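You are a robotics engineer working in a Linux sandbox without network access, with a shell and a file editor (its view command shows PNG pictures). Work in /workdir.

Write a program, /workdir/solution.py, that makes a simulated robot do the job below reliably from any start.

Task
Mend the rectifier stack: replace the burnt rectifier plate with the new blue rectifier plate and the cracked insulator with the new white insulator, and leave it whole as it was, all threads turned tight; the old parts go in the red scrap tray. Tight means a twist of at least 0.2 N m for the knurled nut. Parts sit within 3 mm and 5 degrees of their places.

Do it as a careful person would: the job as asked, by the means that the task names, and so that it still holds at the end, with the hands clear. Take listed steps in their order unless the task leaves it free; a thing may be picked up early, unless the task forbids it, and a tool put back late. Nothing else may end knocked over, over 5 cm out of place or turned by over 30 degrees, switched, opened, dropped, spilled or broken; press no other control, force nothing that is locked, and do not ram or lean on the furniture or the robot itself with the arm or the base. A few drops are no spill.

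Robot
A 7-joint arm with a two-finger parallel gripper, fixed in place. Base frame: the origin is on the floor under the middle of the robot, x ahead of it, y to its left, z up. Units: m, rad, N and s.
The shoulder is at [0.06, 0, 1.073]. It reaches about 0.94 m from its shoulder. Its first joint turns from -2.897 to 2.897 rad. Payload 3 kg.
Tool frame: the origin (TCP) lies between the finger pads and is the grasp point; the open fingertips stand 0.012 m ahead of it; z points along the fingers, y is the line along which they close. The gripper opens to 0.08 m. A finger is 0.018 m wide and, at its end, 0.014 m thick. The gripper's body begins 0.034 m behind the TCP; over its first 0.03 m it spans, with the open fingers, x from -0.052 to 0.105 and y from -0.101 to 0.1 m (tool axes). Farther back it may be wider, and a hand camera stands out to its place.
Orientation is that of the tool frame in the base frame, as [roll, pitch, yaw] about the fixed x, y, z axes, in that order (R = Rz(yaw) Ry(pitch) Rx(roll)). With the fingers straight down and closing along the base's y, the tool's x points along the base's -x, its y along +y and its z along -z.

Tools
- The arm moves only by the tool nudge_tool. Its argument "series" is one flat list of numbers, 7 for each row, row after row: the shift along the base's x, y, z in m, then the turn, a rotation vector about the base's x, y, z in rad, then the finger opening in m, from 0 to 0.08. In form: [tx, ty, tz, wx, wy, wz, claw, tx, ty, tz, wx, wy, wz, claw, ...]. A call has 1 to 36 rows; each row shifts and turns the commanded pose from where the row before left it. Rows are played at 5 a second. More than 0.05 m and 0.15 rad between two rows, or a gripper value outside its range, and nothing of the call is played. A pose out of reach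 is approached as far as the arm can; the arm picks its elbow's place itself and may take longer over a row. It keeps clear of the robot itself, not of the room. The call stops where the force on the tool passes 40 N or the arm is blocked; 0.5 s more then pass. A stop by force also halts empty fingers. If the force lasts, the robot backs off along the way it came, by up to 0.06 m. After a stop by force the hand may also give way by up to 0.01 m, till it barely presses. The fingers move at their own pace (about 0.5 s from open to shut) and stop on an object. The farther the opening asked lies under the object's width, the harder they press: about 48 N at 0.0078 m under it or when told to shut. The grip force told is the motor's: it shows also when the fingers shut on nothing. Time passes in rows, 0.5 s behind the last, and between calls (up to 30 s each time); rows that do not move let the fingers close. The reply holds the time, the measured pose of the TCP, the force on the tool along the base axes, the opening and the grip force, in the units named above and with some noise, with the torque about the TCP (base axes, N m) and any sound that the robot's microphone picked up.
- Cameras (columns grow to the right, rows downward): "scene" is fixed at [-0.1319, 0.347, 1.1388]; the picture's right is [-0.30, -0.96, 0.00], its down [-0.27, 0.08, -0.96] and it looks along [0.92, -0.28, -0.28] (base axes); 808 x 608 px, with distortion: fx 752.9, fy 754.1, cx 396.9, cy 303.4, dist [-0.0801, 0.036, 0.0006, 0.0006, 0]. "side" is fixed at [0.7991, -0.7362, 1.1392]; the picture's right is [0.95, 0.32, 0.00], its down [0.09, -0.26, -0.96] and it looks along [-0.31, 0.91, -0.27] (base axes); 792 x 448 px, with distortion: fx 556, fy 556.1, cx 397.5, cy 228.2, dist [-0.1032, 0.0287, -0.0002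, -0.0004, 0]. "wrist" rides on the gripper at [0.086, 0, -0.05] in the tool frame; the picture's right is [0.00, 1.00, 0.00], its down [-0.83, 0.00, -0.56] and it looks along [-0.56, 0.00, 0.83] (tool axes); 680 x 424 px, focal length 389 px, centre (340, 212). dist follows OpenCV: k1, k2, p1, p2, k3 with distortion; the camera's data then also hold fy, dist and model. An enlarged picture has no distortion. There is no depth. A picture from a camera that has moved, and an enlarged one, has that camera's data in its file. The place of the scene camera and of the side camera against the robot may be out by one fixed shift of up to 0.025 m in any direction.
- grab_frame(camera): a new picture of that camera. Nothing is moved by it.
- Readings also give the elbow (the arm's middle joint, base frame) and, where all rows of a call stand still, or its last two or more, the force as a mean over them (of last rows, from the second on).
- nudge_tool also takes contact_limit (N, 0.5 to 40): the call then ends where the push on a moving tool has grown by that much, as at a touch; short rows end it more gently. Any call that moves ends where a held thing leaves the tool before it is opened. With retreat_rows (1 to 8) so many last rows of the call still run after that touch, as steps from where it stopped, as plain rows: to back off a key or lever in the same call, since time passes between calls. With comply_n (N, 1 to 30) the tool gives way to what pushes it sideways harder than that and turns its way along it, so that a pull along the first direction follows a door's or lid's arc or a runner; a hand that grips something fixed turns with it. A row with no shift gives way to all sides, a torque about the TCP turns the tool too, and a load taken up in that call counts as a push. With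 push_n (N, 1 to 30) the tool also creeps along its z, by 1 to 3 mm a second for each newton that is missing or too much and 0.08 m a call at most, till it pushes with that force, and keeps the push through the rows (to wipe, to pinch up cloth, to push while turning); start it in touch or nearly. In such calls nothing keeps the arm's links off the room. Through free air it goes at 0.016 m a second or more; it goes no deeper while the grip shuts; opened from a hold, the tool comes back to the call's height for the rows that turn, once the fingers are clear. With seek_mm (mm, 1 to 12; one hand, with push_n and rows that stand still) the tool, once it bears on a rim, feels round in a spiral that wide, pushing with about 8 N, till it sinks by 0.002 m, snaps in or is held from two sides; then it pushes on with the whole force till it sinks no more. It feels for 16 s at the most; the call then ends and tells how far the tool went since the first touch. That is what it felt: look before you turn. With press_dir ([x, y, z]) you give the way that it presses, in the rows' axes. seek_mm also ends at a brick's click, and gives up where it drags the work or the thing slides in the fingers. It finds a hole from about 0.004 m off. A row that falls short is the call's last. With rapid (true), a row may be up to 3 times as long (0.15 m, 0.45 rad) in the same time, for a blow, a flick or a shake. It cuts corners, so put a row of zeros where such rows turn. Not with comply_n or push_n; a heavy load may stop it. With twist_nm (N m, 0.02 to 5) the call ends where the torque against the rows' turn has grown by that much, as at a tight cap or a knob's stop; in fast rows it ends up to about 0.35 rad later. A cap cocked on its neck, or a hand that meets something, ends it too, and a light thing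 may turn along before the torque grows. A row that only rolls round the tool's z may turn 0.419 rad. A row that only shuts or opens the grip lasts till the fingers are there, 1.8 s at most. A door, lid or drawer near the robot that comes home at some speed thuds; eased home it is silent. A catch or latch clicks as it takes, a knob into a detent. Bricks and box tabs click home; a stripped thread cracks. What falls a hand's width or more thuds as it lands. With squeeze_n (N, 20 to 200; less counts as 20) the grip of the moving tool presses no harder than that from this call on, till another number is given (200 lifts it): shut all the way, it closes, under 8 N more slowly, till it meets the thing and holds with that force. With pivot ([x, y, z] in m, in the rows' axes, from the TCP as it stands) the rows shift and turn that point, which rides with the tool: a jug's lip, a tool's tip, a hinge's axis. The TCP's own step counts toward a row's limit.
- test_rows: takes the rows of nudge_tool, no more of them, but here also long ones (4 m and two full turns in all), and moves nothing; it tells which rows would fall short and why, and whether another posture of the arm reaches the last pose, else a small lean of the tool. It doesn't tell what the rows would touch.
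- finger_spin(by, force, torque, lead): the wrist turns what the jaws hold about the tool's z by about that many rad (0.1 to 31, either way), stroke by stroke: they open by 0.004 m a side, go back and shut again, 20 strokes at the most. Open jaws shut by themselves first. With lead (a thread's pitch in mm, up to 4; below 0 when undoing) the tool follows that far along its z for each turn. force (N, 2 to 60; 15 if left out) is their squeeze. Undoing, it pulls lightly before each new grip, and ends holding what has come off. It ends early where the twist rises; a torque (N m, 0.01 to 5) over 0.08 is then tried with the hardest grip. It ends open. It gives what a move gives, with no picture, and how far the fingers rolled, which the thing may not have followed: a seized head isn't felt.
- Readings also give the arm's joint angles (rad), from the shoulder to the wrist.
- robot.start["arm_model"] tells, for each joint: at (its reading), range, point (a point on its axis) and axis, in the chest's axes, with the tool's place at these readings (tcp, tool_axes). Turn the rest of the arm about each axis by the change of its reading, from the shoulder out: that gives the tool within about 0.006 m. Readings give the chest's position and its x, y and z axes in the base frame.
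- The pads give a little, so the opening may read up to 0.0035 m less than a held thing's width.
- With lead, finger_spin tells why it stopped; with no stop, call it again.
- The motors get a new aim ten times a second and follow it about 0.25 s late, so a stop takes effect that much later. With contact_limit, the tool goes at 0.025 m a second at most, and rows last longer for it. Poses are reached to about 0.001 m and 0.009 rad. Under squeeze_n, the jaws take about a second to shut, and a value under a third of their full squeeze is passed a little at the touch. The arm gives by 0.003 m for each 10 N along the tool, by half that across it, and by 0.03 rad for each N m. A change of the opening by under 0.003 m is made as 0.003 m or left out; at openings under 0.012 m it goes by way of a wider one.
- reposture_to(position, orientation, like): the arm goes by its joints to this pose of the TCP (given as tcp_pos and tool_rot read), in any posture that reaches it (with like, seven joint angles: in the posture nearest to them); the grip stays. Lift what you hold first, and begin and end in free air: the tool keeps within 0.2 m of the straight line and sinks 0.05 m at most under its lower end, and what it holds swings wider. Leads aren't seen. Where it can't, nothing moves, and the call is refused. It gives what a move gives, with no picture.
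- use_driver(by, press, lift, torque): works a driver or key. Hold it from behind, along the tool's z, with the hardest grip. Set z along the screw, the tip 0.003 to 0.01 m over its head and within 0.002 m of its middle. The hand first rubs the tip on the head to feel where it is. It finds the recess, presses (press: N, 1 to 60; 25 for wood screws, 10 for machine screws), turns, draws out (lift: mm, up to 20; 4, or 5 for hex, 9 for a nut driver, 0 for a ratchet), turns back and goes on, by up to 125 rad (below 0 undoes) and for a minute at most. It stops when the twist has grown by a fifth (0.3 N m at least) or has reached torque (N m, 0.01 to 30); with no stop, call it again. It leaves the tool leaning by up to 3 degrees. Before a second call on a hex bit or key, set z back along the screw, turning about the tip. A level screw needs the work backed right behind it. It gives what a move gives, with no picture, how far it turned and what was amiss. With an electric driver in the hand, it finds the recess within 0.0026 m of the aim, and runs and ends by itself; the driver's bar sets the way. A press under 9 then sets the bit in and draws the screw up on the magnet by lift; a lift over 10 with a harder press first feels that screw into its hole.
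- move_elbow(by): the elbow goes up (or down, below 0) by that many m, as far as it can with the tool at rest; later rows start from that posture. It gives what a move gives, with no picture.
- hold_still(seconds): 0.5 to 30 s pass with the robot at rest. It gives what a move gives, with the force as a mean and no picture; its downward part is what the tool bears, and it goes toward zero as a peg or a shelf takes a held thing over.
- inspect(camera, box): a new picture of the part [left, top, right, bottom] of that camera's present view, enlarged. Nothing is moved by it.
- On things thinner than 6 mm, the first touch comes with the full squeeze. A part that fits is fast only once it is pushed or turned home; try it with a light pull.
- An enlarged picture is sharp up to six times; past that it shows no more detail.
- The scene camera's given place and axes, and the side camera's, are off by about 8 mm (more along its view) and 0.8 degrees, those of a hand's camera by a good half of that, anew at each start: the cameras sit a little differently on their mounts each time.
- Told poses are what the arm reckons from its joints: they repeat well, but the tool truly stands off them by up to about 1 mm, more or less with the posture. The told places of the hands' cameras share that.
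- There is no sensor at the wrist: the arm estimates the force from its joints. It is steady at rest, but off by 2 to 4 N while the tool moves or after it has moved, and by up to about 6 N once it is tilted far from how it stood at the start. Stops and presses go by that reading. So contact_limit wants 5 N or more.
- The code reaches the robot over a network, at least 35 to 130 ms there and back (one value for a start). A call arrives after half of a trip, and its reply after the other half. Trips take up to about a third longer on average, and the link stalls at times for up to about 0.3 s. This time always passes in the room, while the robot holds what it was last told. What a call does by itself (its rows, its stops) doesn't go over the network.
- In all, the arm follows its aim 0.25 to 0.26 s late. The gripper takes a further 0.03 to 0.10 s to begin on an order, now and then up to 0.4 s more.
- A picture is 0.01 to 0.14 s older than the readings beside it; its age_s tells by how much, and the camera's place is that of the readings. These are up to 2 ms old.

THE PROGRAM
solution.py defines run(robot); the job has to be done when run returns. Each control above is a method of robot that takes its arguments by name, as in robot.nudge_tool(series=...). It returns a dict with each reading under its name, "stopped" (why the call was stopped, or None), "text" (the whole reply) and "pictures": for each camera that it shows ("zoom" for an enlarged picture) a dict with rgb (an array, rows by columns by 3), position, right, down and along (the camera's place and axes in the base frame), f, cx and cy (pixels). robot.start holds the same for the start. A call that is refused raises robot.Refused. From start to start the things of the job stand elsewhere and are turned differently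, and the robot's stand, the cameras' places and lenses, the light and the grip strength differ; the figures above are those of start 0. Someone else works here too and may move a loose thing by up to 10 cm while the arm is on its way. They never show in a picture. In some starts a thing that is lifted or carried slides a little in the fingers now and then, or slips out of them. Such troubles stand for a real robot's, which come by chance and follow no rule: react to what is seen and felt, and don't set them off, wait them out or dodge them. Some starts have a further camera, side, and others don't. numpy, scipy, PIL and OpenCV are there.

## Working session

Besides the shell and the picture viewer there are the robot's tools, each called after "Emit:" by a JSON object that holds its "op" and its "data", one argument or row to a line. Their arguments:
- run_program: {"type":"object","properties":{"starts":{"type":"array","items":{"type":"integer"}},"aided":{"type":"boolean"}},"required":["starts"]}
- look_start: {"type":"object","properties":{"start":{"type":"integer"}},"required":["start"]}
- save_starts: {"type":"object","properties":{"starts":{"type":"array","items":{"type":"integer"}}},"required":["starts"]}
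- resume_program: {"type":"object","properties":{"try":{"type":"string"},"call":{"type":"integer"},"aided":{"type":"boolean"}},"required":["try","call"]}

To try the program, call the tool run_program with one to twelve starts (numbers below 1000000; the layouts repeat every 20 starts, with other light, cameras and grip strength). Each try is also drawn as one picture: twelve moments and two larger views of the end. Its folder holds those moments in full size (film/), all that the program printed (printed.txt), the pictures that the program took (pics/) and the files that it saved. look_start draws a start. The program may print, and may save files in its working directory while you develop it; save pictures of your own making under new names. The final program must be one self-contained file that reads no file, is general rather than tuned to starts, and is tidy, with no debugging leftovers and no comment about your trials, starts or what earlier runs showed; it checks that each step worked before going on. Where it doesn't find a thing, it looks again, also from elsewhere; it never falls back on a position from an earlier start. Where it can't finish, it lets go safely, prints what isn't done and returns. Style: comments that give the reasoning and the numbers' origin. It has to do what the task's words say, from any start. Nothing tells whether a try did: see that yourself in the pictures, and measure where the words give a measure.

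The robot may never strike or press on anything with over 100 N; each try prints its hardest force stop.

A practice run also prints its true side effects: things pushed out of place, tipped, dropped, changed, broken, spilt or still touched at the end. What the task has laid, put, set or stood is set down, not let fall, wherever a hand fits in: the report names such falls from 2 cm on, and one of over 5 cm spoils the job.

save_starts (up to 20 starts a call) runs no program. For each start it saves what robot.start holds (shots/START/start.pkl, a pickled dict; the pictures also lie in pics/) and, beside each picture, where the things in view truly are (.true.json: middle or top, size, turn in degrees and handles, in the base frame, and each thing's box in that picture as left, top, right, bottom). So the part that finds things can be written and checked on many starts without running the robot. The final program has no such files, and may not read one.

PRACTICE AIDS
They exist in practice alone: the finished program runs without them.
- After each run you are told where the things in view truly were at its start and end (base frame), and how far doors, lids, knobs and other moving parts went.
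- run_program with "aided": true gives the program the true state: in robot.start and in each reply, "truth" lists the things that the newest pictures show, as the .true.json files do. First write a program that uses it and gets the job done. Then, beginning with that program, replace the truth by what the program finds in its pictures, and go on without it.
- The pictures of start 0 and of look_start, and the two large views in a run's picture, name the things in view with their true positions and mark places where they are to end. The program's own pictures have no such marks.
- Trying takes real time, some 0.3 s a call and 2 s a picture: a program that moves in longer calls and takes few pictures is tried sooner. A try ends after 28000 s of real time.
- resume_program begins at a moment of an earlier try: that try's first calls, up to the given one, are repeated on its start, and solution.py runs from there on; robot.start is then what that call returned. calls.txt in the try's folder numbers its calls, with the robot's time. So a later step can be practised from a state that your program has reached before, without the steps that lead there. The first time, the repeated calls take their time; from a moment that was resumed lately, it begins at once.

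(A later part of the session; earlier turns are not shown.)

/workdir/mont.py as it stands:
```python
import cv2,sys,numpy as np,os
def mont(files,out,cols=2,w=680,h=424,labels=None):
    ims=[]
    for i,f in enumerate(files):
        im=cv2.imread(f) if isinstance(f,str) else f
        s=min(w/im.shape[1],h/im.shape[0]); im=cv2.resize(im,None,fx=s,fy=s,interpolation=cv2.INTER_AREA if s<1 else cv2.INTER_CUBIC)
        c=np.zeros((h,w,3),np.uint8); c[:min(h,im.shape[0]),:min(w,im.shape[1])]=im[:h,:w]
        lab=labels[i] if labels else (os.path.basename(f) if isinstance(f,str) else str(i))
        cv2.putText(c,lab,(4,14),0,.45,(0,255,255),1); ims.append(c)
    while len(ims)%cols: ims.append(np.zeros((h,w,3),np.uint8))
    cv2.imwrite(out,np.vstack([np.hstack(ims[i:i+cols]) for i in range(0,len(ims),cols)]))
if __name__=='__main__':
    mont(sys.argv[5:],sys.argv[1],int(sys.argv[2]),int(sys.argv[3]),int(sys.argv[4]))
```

View /workdir/v/a.png

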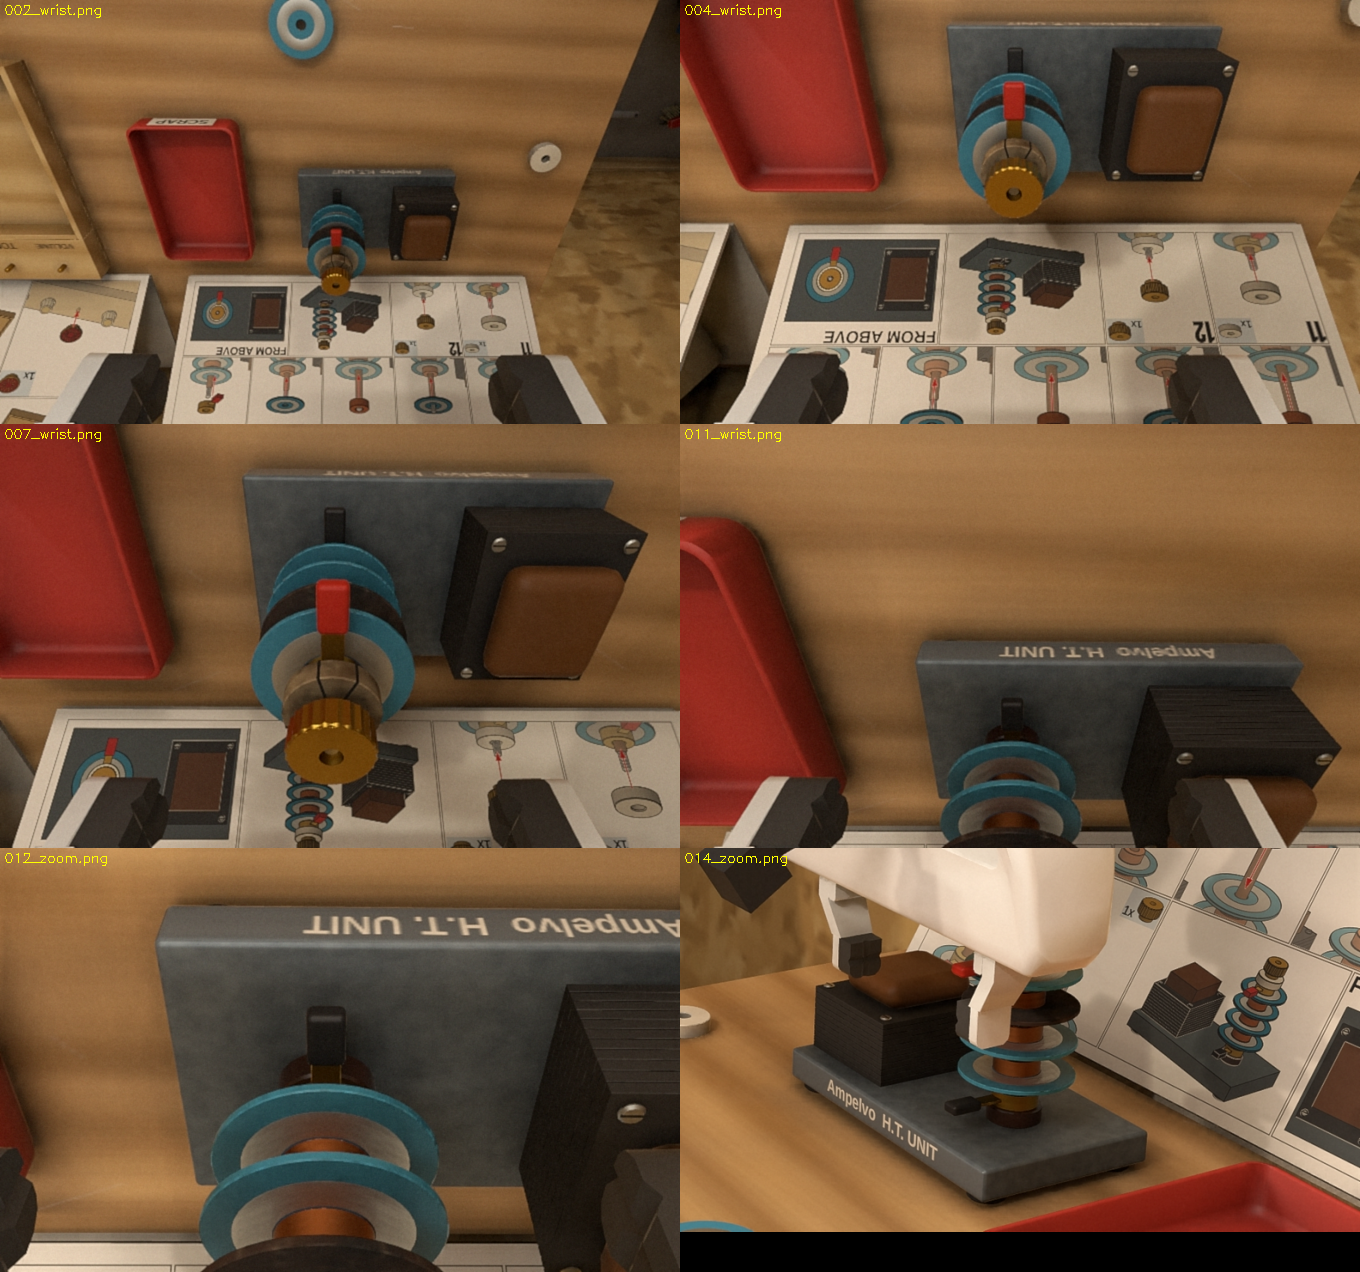

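View /workdir/v/b.png

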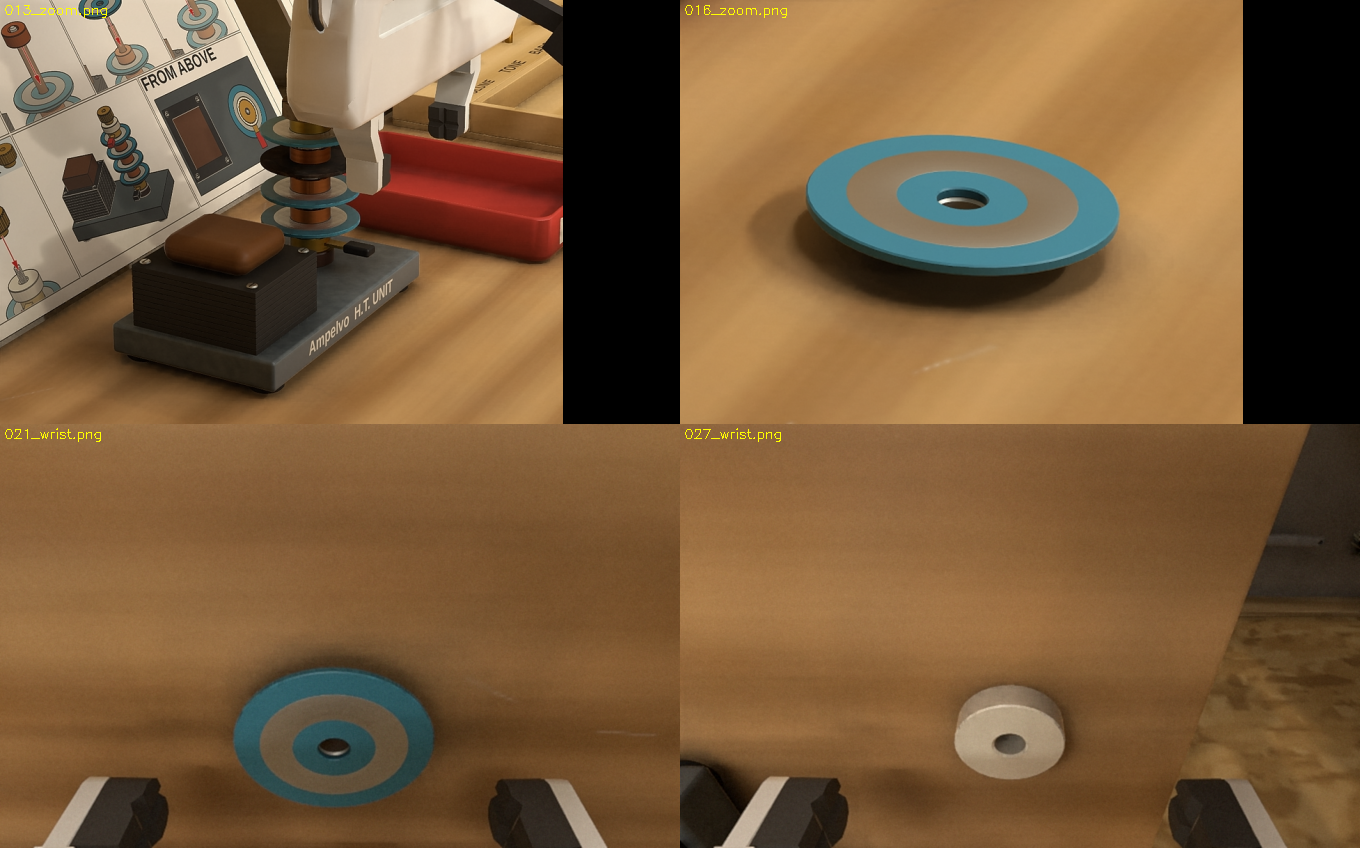

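```bash
cd /workdir; cat > explib.py <<'E'
import numpy as np, cv2, pickle
from scipy.spatial.transform import Rotation as Ro
def down(a): return Ro.from_euler('z',a)*Ro.from_euler('xyz',[np.pi,0,np.pi])
class X:
    def __init__(s,robot):
        s.robot=robot; s.r=robot.start; s.g=0.08; s.n=0
    def pose(s): return np.array(s.r['tcp_pos']),Ro.from_euler('xyz',s.r['tool_rot'])
    def call(s,name,tag='',**k):
        r=getattr(s.robot,name)(**k); s.n+=1
        if 'tcp_pos' in r:
            s.r=r
            extra=[l for l in r['text'].split('\n') if l.split(':')[0] not in ('t','tcp_pos','tool_rot','force','torque','grip_width','finger_force','joint angles','elbow','chest position','chest axes',"joints allow a turn about the tool's z of")]
            print(s.n,name[:5],tag,r['t'],r['tcp_pos'],r['tool_rot'],'F',r['force'],r['torque'],'g',r['grip_width'],r['finger_force'],r['stopped'],extra)
        return r
    def rows(s,rows,tag='',**k): return s.call('nudge_tool',tag,series=[float(x) for r in rows for x in r],**k)
    def go(s,p,R,g=None,step=0.04,**k):
        if g is not None: s.g=g
        p0,R0=s.pose()
        d=np.array(p)-p0; w=(R*R0.inv()).as_rotvec()
        n=int(max(np.linalg.norm(d)/step,np.linalg.norm(w)/0.12))+1
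        return s.rows([list(d/n)+list(w/n)+[s.g]]*n,str(np.round(p,4)),**k)
    def rel(s,d,w=(0,0,0),n=1,**k): return s.rows([list(np.array(d)/n)+list(np.array(w)/n)+[s.g]]*n,'rel'+str(d),**k)
    def grip(s,g,**k):
        s.g=g; return s.rows([[0]*6+[g]],'grip %g'%g,**k)
    def zoom(s,cam,p,half):
        c=s.robot.start['pictures'][cam] if cam!='wrist' else None
        if c is None:
            P,R=s.pose(); q=R.inv().apply(np.array(p)-P)-[0.086,0,-0.05]
            z=q@[-0.5627,0,0.8267]; u=340+389*q[1]/z; v=212+389*(q@[-0.8267,0,-0.5627])/z; h=389*half/z; W,H=680,424
        else:
            q=np.array(p)-c['position']; z=q@c['along']; u=c['cx']+c['f']*(q@c['right'])/z; v=c['cy']+c['f']*(q@c['down'])/z; h=c['f']*half/z; H,W=c['rgb'].shape[:2]
        w=h*W/H; u=np.clip(u,w,W-w); v=np.clip(v,h,H-h)
        return s.call('inspect',camera=cam,box=[int(u-w),int(v-h),int(u+w),int(v+h)])
def things(r):
    T=r['truth']; return T['things'] if isinstance(T,dict) else T
E
cat > e1.py <<'E'
def run(robot):
    x=X(robot); T=things(robot.start)
    nut=[t for t in T if t['name']=='knurled nut'][0]
    c=np.array(nut['centre']); a=np.radians(nut['yaw'])+np.pi/2; R=down(a)
    c[:2]=[0.7107,0.1237]
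    x.zoom('side',c-[0,0,0.03],0.06); x.zoom('scene',c-[0,0,0.03],0.06)
    x.go(c+[0,0,0.2],R); x.go(c+[0,0,0.05],R)
    for i in range(3): x.rel([0,0,0])
    for i in range(5): x.rel([0.0002,0,0])
    for i in range(5): x.rel([-0.0002,0,0])
    for i in range(4): x.rel([0,0.0002,0])
    for i in range(4): x.rel([0,0,0],[0,0,0.003])
    for i in range(4): x.go(c+[0,0,0.05],R)
    x.zoom('side',c+[0,0,0.05],0.05); x.zoom('scene',c+[0,0,0.05],0.05)
    x.grip(0.04)
    x.go(c+[0,0,0.008],R); x.go(c+[0,0,0.008],R)
    x.zoom('side',c,0.04)
    x.grip(0,squeeze_n=20)
    x.zoom('side',c,0.04); x.call('grab_frame',camera='wrist')
    r=x.call('finger_spin',by=-6.28,force=30,lead=-1.25)
    x.zoom('side',c,0.04); r=x.call('grab_frame',camera='side');print([t for t in things(r) if 'nut' in t['name']])
    r=x.call('finger_spin',by=-31,force=30,lead=-1.25)
    x.zoom('side',c,0.04); r=x.call('grab_frame',camera='side');print([t for t in things(r) if 'nut' in t['name']])
E
cat explib.py e1.py > solution.py
```

```text
(no output)
```

Emit:
{"op": "run_program", "data": {
  "starts": [0],
  "aided": true
}}

```text
start 0: the program ran to its end; ended at 128 s after 44 calls; force stops 0; side effects: none; picture: runs/003_start0/film.png
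truly, at the start (base frame, m): black terminal lug middle [0.701, 0.114, 0.772], turned -135.0 degrees; blue rectifier plate middle [0.711, 0.124, 0.78], turned -45.0 degrees; copper spacer middle [0.711, 0.124, 0.789], turned -45.0 degrees; blue rectifier plate middle [0.711, 0.124, 0.797], turned -45.0 degrees; copper spacer middle [0.711, 0.124, 0.806], turned -45.0 degrees; blue rectifier plate middle [0.603, -0.027, 0.744], turned -74.0 degrees; copper spacer middle [0.711, 0.124, 0.823], turned -45.0 degrees; blue rectifier plate middle [0.711, 0.124, 0.831], turned -45.0 degrees; red terminal lug middle [0.701, 0.114, 0.84], turned -135.0 degrees; white insulator middle [0.519, 0.23, 0.744], turned -104.0 degrees; knurled nut middle [0.711, 0.124, 0.859], turned -45.0 degrees; burnt rectifier plate middle [0.711, 0.124, 0.814], turned -45.0 degrees; cracked insulator middle [0.711, 0.124, 0.848], turned -45.0 degrees; scrap top [0.799, 0.007, 0.744], turned -45.0 degrees
truly, at the end (base frame, m): black terminal lug middle [0.701, 0.114, 0.772], turned -135.0 degrees; blue rectifier plate middle [0.71, 0.124, 0.78], turned -45.0 degrees; copper spacer middle [0.71, 0.124, 0.789], turned -45.0 degrees; blue rectifier plate middle [0.71, 0.124, 0.797], turned -45.0 degrees; copper spacer middle [0.71, 0.124, 0.805], turned -45.0 degrees; blue rectifier plate middle [0.603, -0.027, 0.744], turned -74.0 degrees; copper spacer middle [0.71, 0.124, 0.822], turned -45.0 degrees; blue rectifier plate middle [0.71, 0.124, 0.831], turned -45.0 degrees; red terminal lug middle [0.701, 0.114, 0.839], turned -135.0 degrees; white insulator middle [0.519, 0.23, 0.744], turned -104.0 degrees; knurled nut middle [0.711, 0.124, 0.863], turned 134.0 degrees; burnt rectifier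 plate middle [0.71, 0.124, 0.814], turned -45.0 degrees; cracked insulator middle [0.71, 0.124, 0.847], turned -45.0 degrees; scrap top [0.799, 0.007, 0.744], turned -45.0 degrees; grey power unit middle [0.682, 0.152, 0.802], turned -45.0 degrees; red scrap tray middle [0.799, 0.007, 0.754], turned -45.0 degrees
241, 0.9087] [3.141, 0.005, -2.356] F [0.9, 0.3, 2.6] [0.04, 0.2, 0.09] g 0.0799 0.0 None []
22 nudge rel[0, 0, 0] 20.1 [0.7103, 0.1244, 0.9089] [3.141, 0.005, -2.356] F [1.6, -0.9, 3.0] [0.23, 0.21, 0.14] g 0.0799 0.1 None []
23 nudge rel[0, 0, 0] 20.9 [0.7103, 0.1244, 0.9089] [3.141, 0.005, -2.356] F [1.5, -1.0, 3.1] [0.23, 0.19, 0.14] g 0.0799 0.0 None []
24 nudge rel[0, 0, 0] 21.7 [0.7103, 0.1244, 0.9089] [3.141, 0.005, -2.348] F [1.0, -1.6, 0.4] [0.25, 0.15, 0.13] g 0.0799 0.0 None []
25 nudge rel[0, 0, 0] 22.5 [0.7103, 0.1245, 0.9088] [3.141, 0.005, -2.348] F [0.9, -1.7, 0.5] [0.27, 0.14, 0.13] g 0.0799 0.2 None []
26 nudge [0.7107 0.1237 0.909 ] 23.3 [0.7105, 0.1237, 0.9085] [-3.138, 0.0, -2.354] F [0.5, -1.4, 0.7] [0.18, 0.02, 0.21] g 0.0799 0.1 None []
27 nudge [0.7107 0.1237 0.909 ] 24.1 [0.7107, 0.1237, 0.9089] [-3.138, 0.0, -2.354] F [0.8, -1.4, 0.8] [0.17, 0.04, 0.17] g 0.0799 0.0 None []
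28 nudge [0.7107 0.1237 0.909 ] 25.1 [0.7106, 0.1239, 0.9097] [3.138, -0.003, -2.363] F [0.3, -2.3, 1.4] [0.22, 0.11, 0.14] g 0.0799 0.1 None []
29 nudge [0.7107 0.1237 0.909 ] 26.1 [0.7108, 0.1238, 0.9086] [3.14, 0.004, -2.353] F [0.5, 0.3, 1.0] [0.04, 0.1, 0.11] g 0.0799 0.0 None []
32 nudge grip 0.04 27.4 [0.7109, 0.1235, 0.9089] [3.14, 0.003, -2.354] F [-0.3, -0.3, 1.5] [0.08, 0.05, 0.13] g 0.0401 0.0 None ['mean force: [-0.38, -0.35, 1.56]']
33 nudge [0.7107 0.1237 0.867 ] 28.5 [0.7105, 0.124, 0.8666] [3.14, 0.003, -2.354] F [-0.2, -0.9, 1.8] [0.16, -0.01, 0.16] g 0.0401 0.1 None []
34 nudge [0.7107 0.1237 0.867 ] 29.3 [0.7109, 0.1237, 0.8666] [-3.14, -0.005, -2.353] F [-0.3, 0.7, 0.7] [-0.11, -0.08, 0.13] g 0.0401 0.0 None []
36 nudge grip 0 31.3 [0.7106, 0.124, 0.8667] [-3.14, -0.003, -2.353] F [1.1, 3.7, -0.3] [-0.02, -0.01, 0.16] g 0.0245 17.5 None ['mean force: [0.07, 1.79, 0.41]']
39 finge  55.2 [0.7103, 0.1239, 0.8679] [3.135, -0.002, 0.78] F [-0.2, 0.2, 1.3] [0.06, -0.05, 0.03] g 0.0382 0.0 None ['mean force: [-0.01, 0.03, 1.48]', 'fingers rolled: -6.283', 'strokes: 3']
[{'name': 'knurled nut', 'centre': [0.711, 0.124, 0.86], 'size': [0.025, 0.024, 0.015], 'yaw': -46.0, 'tilt': 0, 'foot_top_z': [0.853, 0.868]}]
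42 finge  127.4 [0.7106, 0.1239, 0.8707] [3.141, -0.009, 0.793] F [1.0, -0.6, 0.6] [-0.03, 0.09, 0.11] g 0.0382 0.0 None ['mean force: [1.12, -0.6, 0.82]', 'fingers rolled: -15.708', 'strokes: 6']
[{'name': 'knurled nut', 'centre': [0.711, 0.124, 0.863], 'size': [0.025, 0.024, 0.015], 'yaw': 134.0, 'tilt': 0, 'foot_top_z': [0.855, 0.87]}]
```

```bash
cd /workdir; head -20 runs/003_start0/printed.txt | cut -c1-150; ls runs/003_start0/pics/*.png; P=runs/003_start0/pics; python3 mont.py v/a.png 2 792 500 $(ls $P/*zoom.png | sed -n '1p;2p;3p;4p;6p;8p')
```

```text
3 nudge [0.7107 0.1237 1.059 ] 3.7 [0.7111, 0.1233, 1.0597] [3.14, -0.005, -2.354] F [-0.6, 1.4, 1.8] [-0.17, 0.0, 0.12] g 0.0799 0.1 None []
4 nudge [0.7107 0.1237 0.909 ] 5.3 [0.7104, 0.1236, 0.9082] [3.141, 0.005, -2.356] F [0.0, 0.0, 2.1] [0.12, 0.0, 0.06] g 0.0799 0.0 None []
5 nudge rel[0, 0, 0] 6.1 [0.7103, 0.1236, 0.9084] [3.141, 0.005, -2.356] F [0.5, -0.1, 2.4] [0.14, 0.05, 0.06] g 0.0799 0.1 None ['mean force: [0.26, 
6 nudge rel[0, 0, 0] 6.9 [0.7104, 0.1236, 0.9084] [3.141, 0.005, -2.356] F [0.1, -0.1, 2.4] [0.14, 0.02, 0.06] g 0.0799 0.0 None ['mean force: [0.23, 
7 nudge rel[0, 0, 0] 7.7 [0.7104, 0.1236, 0.9084] [3.141, 0.005, -2.356] F [0.1, -0.1, 2.6] [0.13, 0.01, 0.05] g 0.0799 0.0 None ['mean force: [0.22, 
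8 nudge rel[0.0002, 0, 0] 8.6 [0.7104, 0.1236, 0.9084] [3.141, 0.005, -2.356] F [0.3, 0.1, 2.5] [0.12, 0.04, 0.05] g 0.0799 0.1 None []
9 nudge rel[0.0002, 0, 0] 9.4 [0.7104, 0.1236, 0.9084] [3.141, 0.005, -2.356] F [0.2, 0.3, 2.6] [0.1, 0.02, 0.06] g 0.0799 0.0 None []
10 nudge rel[0.0002, 0, 0] 10.2 [0.7109, 0.1236, 0.9086] [-3.14, 0.005, -2.356] F [0.7, -0.7, 2.6] [0.22, 0.08, 0.08] g 0.0799 0.1 None []
11 nudge rel[0.0002, 0, 0] 11.0 [0.7108, 0.1235, 0.9087] [3.141, 0.005, -2.356] F [1.0, -1.2, 2.2] [0.21, 0.12, 0.08] g 0.0799 0.1 None []
12 nudge rel[0.0002, 0, 0] 11.8 [0.7108, 0.1235, 0.9087] [3.141, 0.005, -2.356] F [1.0, -1.2, 2.2] [0.21, 0.14, 0.09] g 0.0799 0.0 None []
13 nudge rel[-0.0002, 0, 0] 12.7 [0.7107, 0.1235, 0.9087] [3.141, 0.005, -2.356] F [1.1, -1.3, 2.1] [0.22, 0.14, 0.09] g 0.0799 0.1 None []
14 nudge rel[-0.0002, 0, 0] 13.5 [0.7108, 0.1235, 0.9087] [3.141, 0.005, -2.356] F [0.7, -1.2, 2.2] [0.21, 0.1, 0.09] g 0.0799 0.0 None []
15 nudge rel[-0.0002, 0, 0] 14.3 [0.7108, 0.1235, 0.9087] [3.141, 0.005, -2.356] F [1.0, -1.3, 2.2] [0.22, 0.13, 0.09] g 0.0799 0.0 None []
16 nudge rel[-0.0002, 0, 0] 15.1 [0.7107, 0.1235, 0.9087] [3.141, 0.005, -2.356] F [1.2, -1.4, 2.1] [0.23, 0.15, 0.09] g 0.0799 0.2 None []
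17 nudge rel[-0.0002, 0, 0] 15.9 [0.7108, 0.1235, 0.9087] [3.141, 0.005, -2.356] F [1.1, -1.2, 2.0] [0.22, 0.14, 0.09] g 0.0799 0.0 None []
18 nudge rel[0, 0.0002, 0] 16.8 [0.71, 0.1242, 0.9088] [-3.14, 0.005, -2.356] F [0.5, 0.7, 2.9] [0.01, 0.17, 0.08] g 0.0799 0.1 None []
19 nudge rel[0, 0.0002, 0] 17.6 [0.71, 0.1241, 0.9087] [3.141, 0.005, -2.356] F [0.8, 0.5, 3.0] [0.03, 0.2, 0.09] g 0.0799 0.1 None []
20 nudge rel[0, 0.0002, 0] 18.4 [0.71, 0.1241, 0.9087] [3.141, 0.005, -2.356] F [0.5, 0.6, 3.0] [0.01, 0.17, 0.08] g 0.0799 0.1 None []
21 nudge rel[0, 0.0002, 0] 19.2 [0.71, 0.1241, 0.9087] [3.141, 0.005, -2.356] F [0.9, 0.3, 2.6] [0.04, 0.2, 0.09] g 0.0799 0.0 None []
22 nudge rel[0, 0, 0] 20.1 [0.7103, 0.1244, 0.9089] [3.141, 0.005, -2.356] F [1.6, -0.9, 3.0] [0.23, 0.21, 0.14] g 0.0799 0.1 None []
runs/003_start0/pics/000_scene.png
runs/003_start0/pics/000_side.png
runs/003_start0/pics/000_wrist.png
runs/003_start0/pics/001_zoom.png
runs/003_start0/pics/002_zoom.png
runs/003_start0/pics/034_zoom.png
runs/003_start0/pics/035_zoom.png
runs/003_start0/pics/040_zoom.png
runs/003_start0/pics/042_zoom.png
runs/003_start0/pics/043_wrist.png
runs/003_start0/pics/046_zoom.png
runs/003_start0/pics/047_side.png
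runs/003_start0/pics/050_zoom.png
runs/003_start0/pics/051_side.png
```

View /workdir/v/a.png

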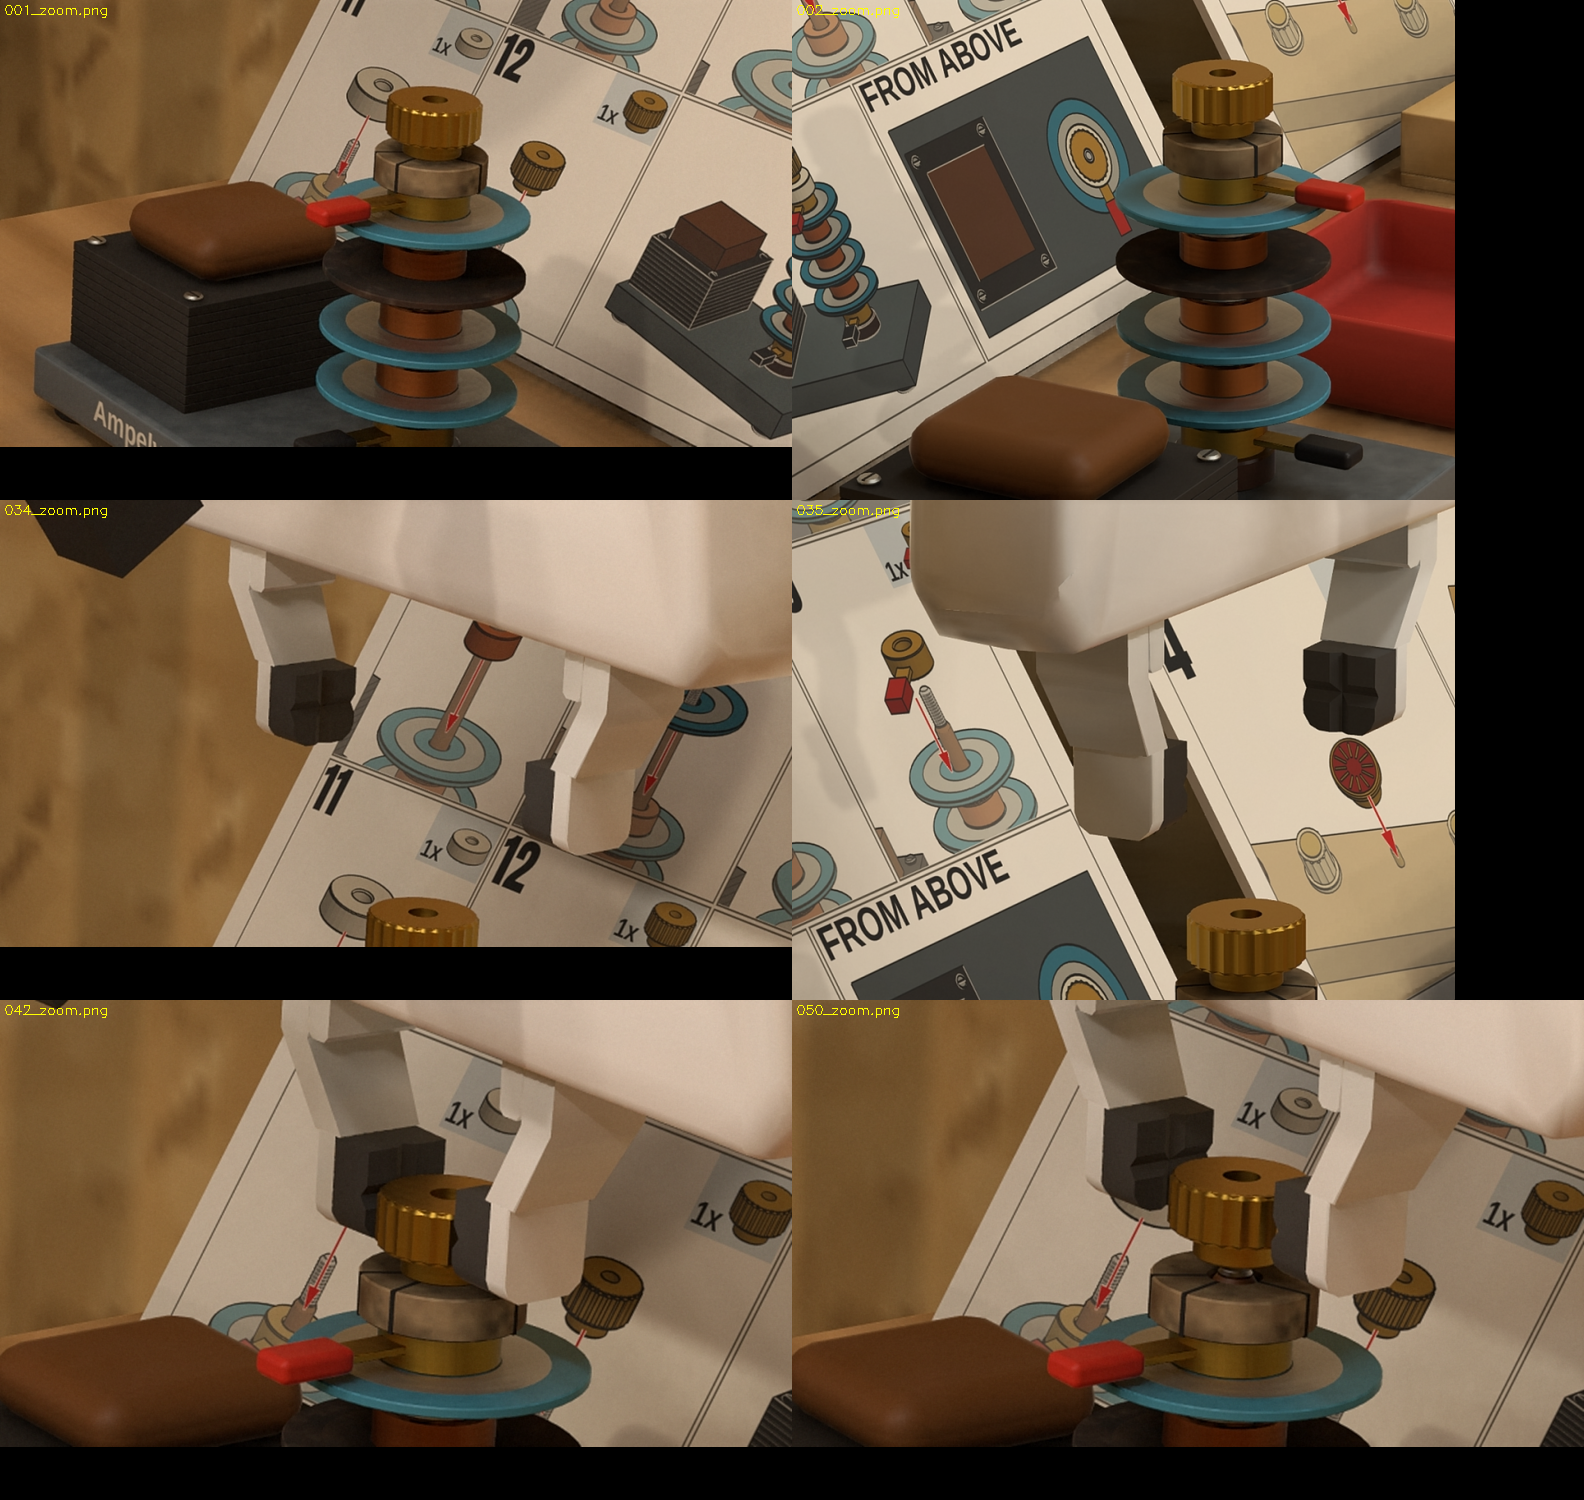

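```bash
cd /workdir; cat > e2.py <<'E'
import time
def run(robot):
    x=X(robot); R=down(np.pi/4); c=np.array([0.7107,0.1237,0.859]); t0=time.time()
    for cam in ('side','scene'):
        robot.start['pictures'][cam]=robot.grab_frame(camera=cam)['pictures'][cam]
    def tr(n):
        r=x.call('grab_frame',camera='side');print(round(time.time()-t0),[(t['name'],t['centre'],t['yaw'],t['tilt']) for t in things(r) if n in t['name']])
    for i in range(4):
        r=x.call('finger_spin',by=-31,force=15,lead=-1.0); tr('nut')
        if r['grip_width']<0.03: break
    x.zoom('side',c,0.04)
    x.g=0
    x.rel([0,0,0.02],n=4,contact_limit=8); tr('nut')
    p,_=x.pose(); print(x.r['joint angles'])
    yaw=(x.r['tool_rot'][2]); 
    x.zoom('side',c,0.04); x.zoom('scene',c,0.04)
E
cat explib.py e2.py > solution.py
```

```text
(no output)
```

Emit:
{"op": "resume_program", "data": {
  "try": "003_start0",
  "call": 44,
  "aided": true
}}

```text
start 0: the program ran to its end; ended at 222 s after 11 calls; force stops 0; side effects: sr nut is still touched; picture: runs/004_start0/film.png
truly, at the start (base frame, m): black terminal lug middle [0.701, 0.114, 0.772], turned -135.0 degrees; blue rectifier plate middle [0.711, 0.124, 0.78], turned -45.0 degrees; copper spacer middle [0.711, 0.124, 0.789], turned -45.0 degrees; blue rectifier plate middle [0.711, 0.124, 0.797], turned -45.0 degrees; copper spacer middle [0.711, 0.124, 0.806], turned -45.0 degrees; blue rectifier plate middle [0.603, -0.027, 0.744], turned -74.0 degrees; copper spacer middle [0.711, 0.124, 0.823], turned -45.0 degrees; blue rectifier plate middle [0.711, 0.124, 0.831], turned -45.0 degrees; red terminal lug middle [0.701, 0.114, 0.84], turned -135.0 degrees; white insulator middle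 [0.519, 0.23, 0.744], turned -104.0 degrees; knurled nut middle [0.711, 0.124, 0.859], turned -45.0 degrees; burnt rectifier plate middle [0.711, 0.124, 0.814], turned -45.0 degrees; cracked insulator middle [0.711, 0.124, 0.848], turned -45.0 degrees; scrap top [0.799, 0.007, 0.744], turned -45.0 degrees
truly, at the end (base frame, m): black terminal lug middle [0.701, 0.114, 0.772], turned -135.0 degrees; blue rectifier plate middle [0.71, 0.124, 0.78], turned -45.0 degrees; copper spacer middle [0.71, 0.124, 0.789], turned -45.0 degrees; blue rectifier plate middle [0.71, 0.124, 0.797], turned -45.0 degrees; copper spacer middle [0.71, 0.124, 0.805], turned -45.0 degrees; blue rectifier plate middle [0.603, -0.027, 0.744], turned -74.0 degrees; copper spacer middle [0.71, 0.124, 0.822], turned -45.0 degrees; blue rectifier plate middle [0.71, 0.124, 0.831], turned -45.0 degrees; red terminal lug middle [0.701, 0.114, 0.839], turned -135.0 degrees; white insulator middle [0.519, 0.23, 0.744], turned -104.0 degrees; knurled nut middle [0.71, 0.124, 0.89], turned 132.0 degrees; burnt rectifier plate middle [0.71, 0.124, 0.814], turned -45.0 degrees; cracked insulator middle [0.71, 0.124, 0.847], turned -45.0 degrees; scrap top [0.799, 0.007, 0.744], turned -45.0 degrees; grey power unit middle [0.682, 0.152, 0.802], turned -45.0 degrees; leaflet middle [0.835, 0.283, 0.873], turned -45.0 degrees
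1 finge  201.9 [0.7107, 0.1238, 0.8735] [-3.135, -0.025, 0.806] F [-0.3, -0.8, 2.8] [0.17, -0.12, 0.07] g 0.0384 0.1 None ['mean force: [-0.27, -0.83, 2.86]', 'fingers rolled: -15.708', 'strokes: 6']
363 [('knurled nut', [0.71, 0.124, 0.865], -48.0, 0)]
3 finge  219.9 [0.71, 0.1234, 0.8787] [-3.135, -0.025, 0.806] F [0.4, 0.5, 1.3] [-0.01, 0.03, 0.15] g 0.0242 18.2 it has come off its thread and is still held ['fingers rolled: -3.142', 'strokes: 2', 'stopped: it has come off its thread and is still held']
460 [('knurled nut', [0.71, 0.124, 0.87], 132.0, 2)]
6 nudge rel[0, 0, 0.02] 221.5 [0.7099, 0.1236, 0.8992] [-3.135, -0.025, 0.806] F [1.1, -2.2, 1.1] [0.19, 0.1, 0.08] g 0.0242 18.1 None []
463 [('knurled nut', [0.71, 0.124, 0.891], 132.0, 2)]
[-0.471, 0.693, 0.757, 1.754, -0.56, 0.911, -3.43]
```

```bash
cd /workdir; P=runs/004_start0/pics; ls $P/*.png; cat runs/004_start0/calls.txt | tail -13; python3 mont.py v/a.png 2 792 500 $(ls $P/*zoom.png | tail -2)
```

```text
runs/004_start0/pics/052_side.png
runs/004_start0/pics/053_side.png
runs/004_start0/pics/054_scene.png
runs/004_start0/pics/057_side.png
runs/004_start0/pics/060_side.png
runs/004_start0/pics/061_zoom.png
runs/004_start0/pics/063_side.png
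runs/004_start0/pics/064_zoom.png
runs/004_start0/pics/065_zoom.png
43 127.5 s inspect
44 127.7 s grab_frame
45 127.8 s grab_frame
46 127.9 s grab_frame
47 201.9 s finger_spin
48 202.0 s grab_frame
49 219.9 s finger_spin
50 220.0 s grab_frame
51 220.1 s inspect
52 221.5 s nudge_tool
53 221.7 s grab_frame
54 221.8 s inspect
55 221.9 s inspect
```

View /workdir/v/a.png

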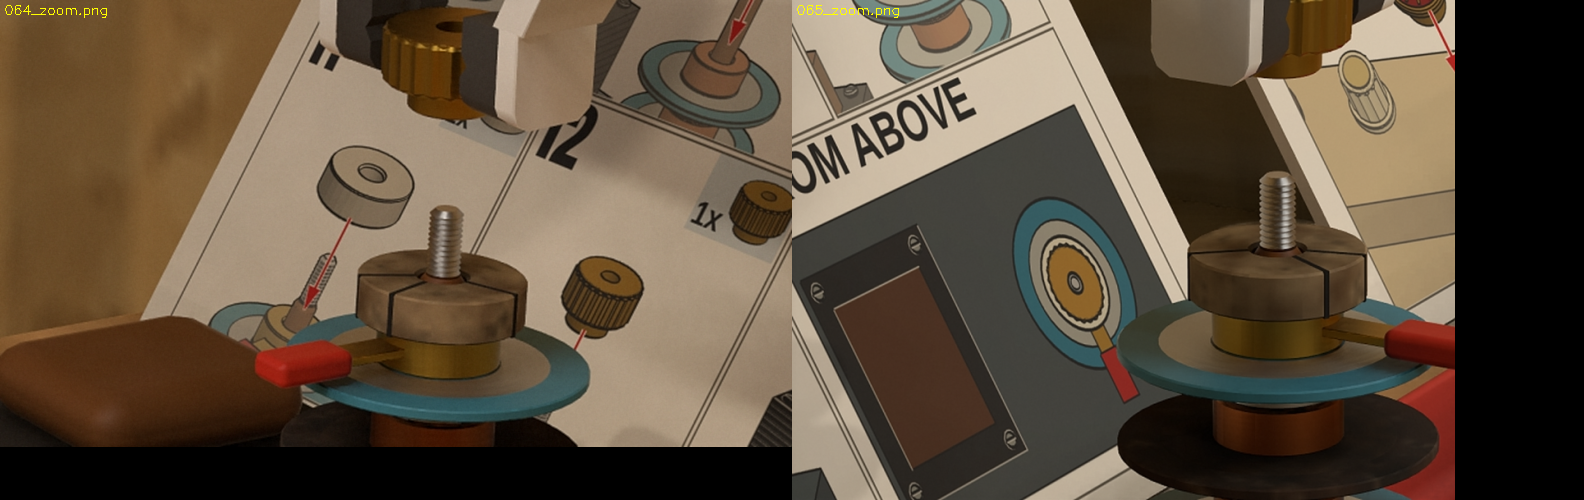

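```bash
cd /workdir; python3 - <<'E'
import re
s=open('explib.py').read()
s=s.replace("import numpy as np, cv2, pickle","import numpy as np, cv2, pickle, time\nT0=time.time()").replace("print(s.n,name[:5],tag,r['t']","print(s.n,name[:5],tag,'RT',round(time.time()-T0),r['t']").replace("r['stopped'],extra)","'q',r['joint angles'][2],r['joint angles'][6],r['stopped'],extra)")
open('explib.py','w').write(s)
E
cat > e3.py <<'E'
def run(robot):
    x=X(robot); T=things(robot.start)
    nut=[t for t in T if t['name']=='knurled nut'][0]
    c=np.array(nut['centre']); ua=np.radians(nut['yaw']); a=ua+np.pi/2; R=down(a)
    if abs(c[0]-.711)<.002: c[:2]=[0.7106,0.1237]
    def U(u,v,z): return np.array([c[0]+u*np.cos(ua)-v*np.sin(ua),c[1]+u*np.sin(ua)+v*np.cos(ua),z])
    def tr(n):
        r=x.call('grab_frame',camera='wrist');print('   TRUE',[(t['name'],t['centre'],t['yaw'],t['tilt']) for t in things(r) if n in t['name'] and 'centre' in t])
    def at(p,z): return np.array([p[0],p[1],z])
    def held(): P,_=x.pose(); x.zoom('wrist',P-[0,0,0.008],0.022)
    x.go(U(-0.03,-0.15,1.08),R); tr('xx')
    for (u,v,z,da,tilt) in [(0,-0.03,.97,0,0),(0,0,.94,0.9,0),(0,0,.94,-0.9,0),(0,-0.05,.94,0,.35),(0,0.02,.95,0,-.25),(0,0,.90,0,0)]:
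        x.go(U(u,v,z),down(a+da)*Ro.from_euler('y',-tilt)); tr('xx'); x.zoom('wrist',at(c,.85),0.04)
    mid=a+(x.r['joint angles'][6]+0.785)
    S=2.4
    x.go(at(c,.89),down(mid-S),g=0.036); x.go(at(c,.868),down(mid-S))
    x.rows([[0]*6+[0.036]],squeeze_n=40)
    k=12
    for i in range(12):
        dz=2*S/2/np.pi*0.001
        x.g=0
        try: x.rows([[0]*7]+[[0,0,dz/k,0,0,2*S/k,0]]*k,'undo')
        except robot.Refused as e:
            print('REFUSED',e); x.rows([[0]*7]+[[0,0,0,0,0,2*S/k,0]]*k+[[0,0,dz,0,0,0,0]],'undo')
        if i>=6:
            z=x.r['tcp_pos'][2]
            r=x.rel([0,0,0.003]); 
            if r['tcp_pos'][2]-z>0.0018: break
            x.rel([0,0,-0.003])
        x.rows([[0]*6+[0.034]]+[[0,0,0,0,0,-2*S/k,0.034]]*k,'back')
        if i%3==0: tr('nut')
    x.g=0
    x.rel([0,0,0.02],n=4,contact_limit=10); tr('nut')
    HI=0.91
    x.go(at(c,HI),R); held()
    def put(p,z,w,R=R):
        x.go(at(p,HI),R); x.go(at(p,z+0.006),R); x.go(at(p,z-0.003),R,step=0.001,contact_limit=5)
        x.grip(w+0.012); x.go(at(p,z+0.04),R); tr('xx');x.zoom('wrist',at(p,.748),0.035); x.go(at(p,HI),R)
    def take(p,z,w,n):
        x.go(at(p,HI),R,g=w+0.014); x.go(at(p,max(z+0.04,0.89 if z>.8 else 0)),R); tr(n);x.zoom('wrist',at(p,z),0.035)
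        x.go(at(p,z),R,step=0.01,contact_limit=10); x.grip(0); x.go(at(p,HI),R,step=0.01); tr(n); held()
    park={'nut':U(-0.06,-0.10,0),'lug':U(-0.0,-0.10,0),'plate':U(0.11,-0.17,0),'spacer':U(-0.035,-0.16,0)}
    put(park['nut'],.74+.0163,.025)
    take(c,.8435+.013,.03,'crack'); put(U(.145,-0.06,0),.744+.013,.03)
    take(c,.8355+.013,.022,'red t'); put(park['lug'],.753,.022)
    take(c,.8265+.013,.054,'blue'); put(park['plate'],.753,.054)
    take(c,.8185+.013,.022,'spacer'); put(park['spacer'],.753,.022)
    take(c,.8095+.013,.054,'burnt'); x.zoom('side',at(c,.84),0.05); put(U(.145,0.0,0),.757,.05,down(a-1.2))
    x.go(at(c,.89),R); tr('xx'); x.zoom('wrist',at(c,.85),0.03); x.zoom('scene',at(c,.84),0.04); x.go(at(c,HI),R)
    def on(z,w,n):
        x.go(at(c,HI),R); x.go(at(c,.883),R); tr(n); held()
        r=x.go(at(c,z-0.003),R,step=0.002,contact_limit=6)
        if r['tcp_pos'][2]>z+0.002:
            x.zoom('side',at(c,.85),0.04); tr(n)
            r=x.rows([[0]*7]*3,'seek',push_n=5,seek_mm=3)
            if r['tcp_pos'][2]>z+0.002: x.rel([0,0,z-0.003-r['tcp_pos'][2]],n=25,contact_limit=6)
        x.grip(w+0.012); x.go(at(c,.89),R); tr(n); x.zoom('wrist',at(c,z),0.035); x.go(at(c,HI),R)
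    newp=[t for t in T if t['name'][:4]=='blue' and t['centre'][2]<.75][0]['centre']
    newi=[t for t in T if t['name'][:4]=='whit'][0]['centre']
    take(newp,.753,.054,'blue'); on(.8095+.013,.054,'blue')
    take(park['spacer'],.753,.022,'spacer'); on(.8185+.013,.022,'spacer')
    take(park['plate'],.753,.054,'blue'); on(.8265+.013,.054,'blue')
    take(park['lug'],.753,.022,'red t'); on(.8355+.013,.022,'red t')
    take(newi,.753,.03,'white'); on(.8435+.013,.03,'white')
    take(park['nut'],.7563,.025,'nut')
    x.go(at(c,HI),down(mid+S)); x.go(at(c,.886),down(mid+S)); held()
    x.go(at(c,.868),down(mid+S),step=0.001,contact_limit=5); tr('nut'); x.zoom('side',at(c,.86),0.04)
    for i in range(12):
        x.g=0
        r=x.rows([[0]*7]+[[0,0,-dz/k,0,0,-2*S/k,0]]*k,'do',twist_nm=0.35)
        tr('nut')
        if r['stopped']: break
        x.rows([[0]*6+[0.034]]+[[0,0,0,0,0,2*S/k,0.034]]*k,'back')
    x.call('hold_still',seconds=0.5)
    x.grip(0.036); x.call('hold_still',seconds=0.5)
    x.call('finger_spin',by=1.0,force=40,torque=0.4); tr('')
    x.rel([0,0,0.06],n=3); x.go(at(c,.92),R); tr(''); x.zoom('side',at(c,.84),0.05)
E
cat explib.py e3.py > solution.py
```

```text
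(no output)
```

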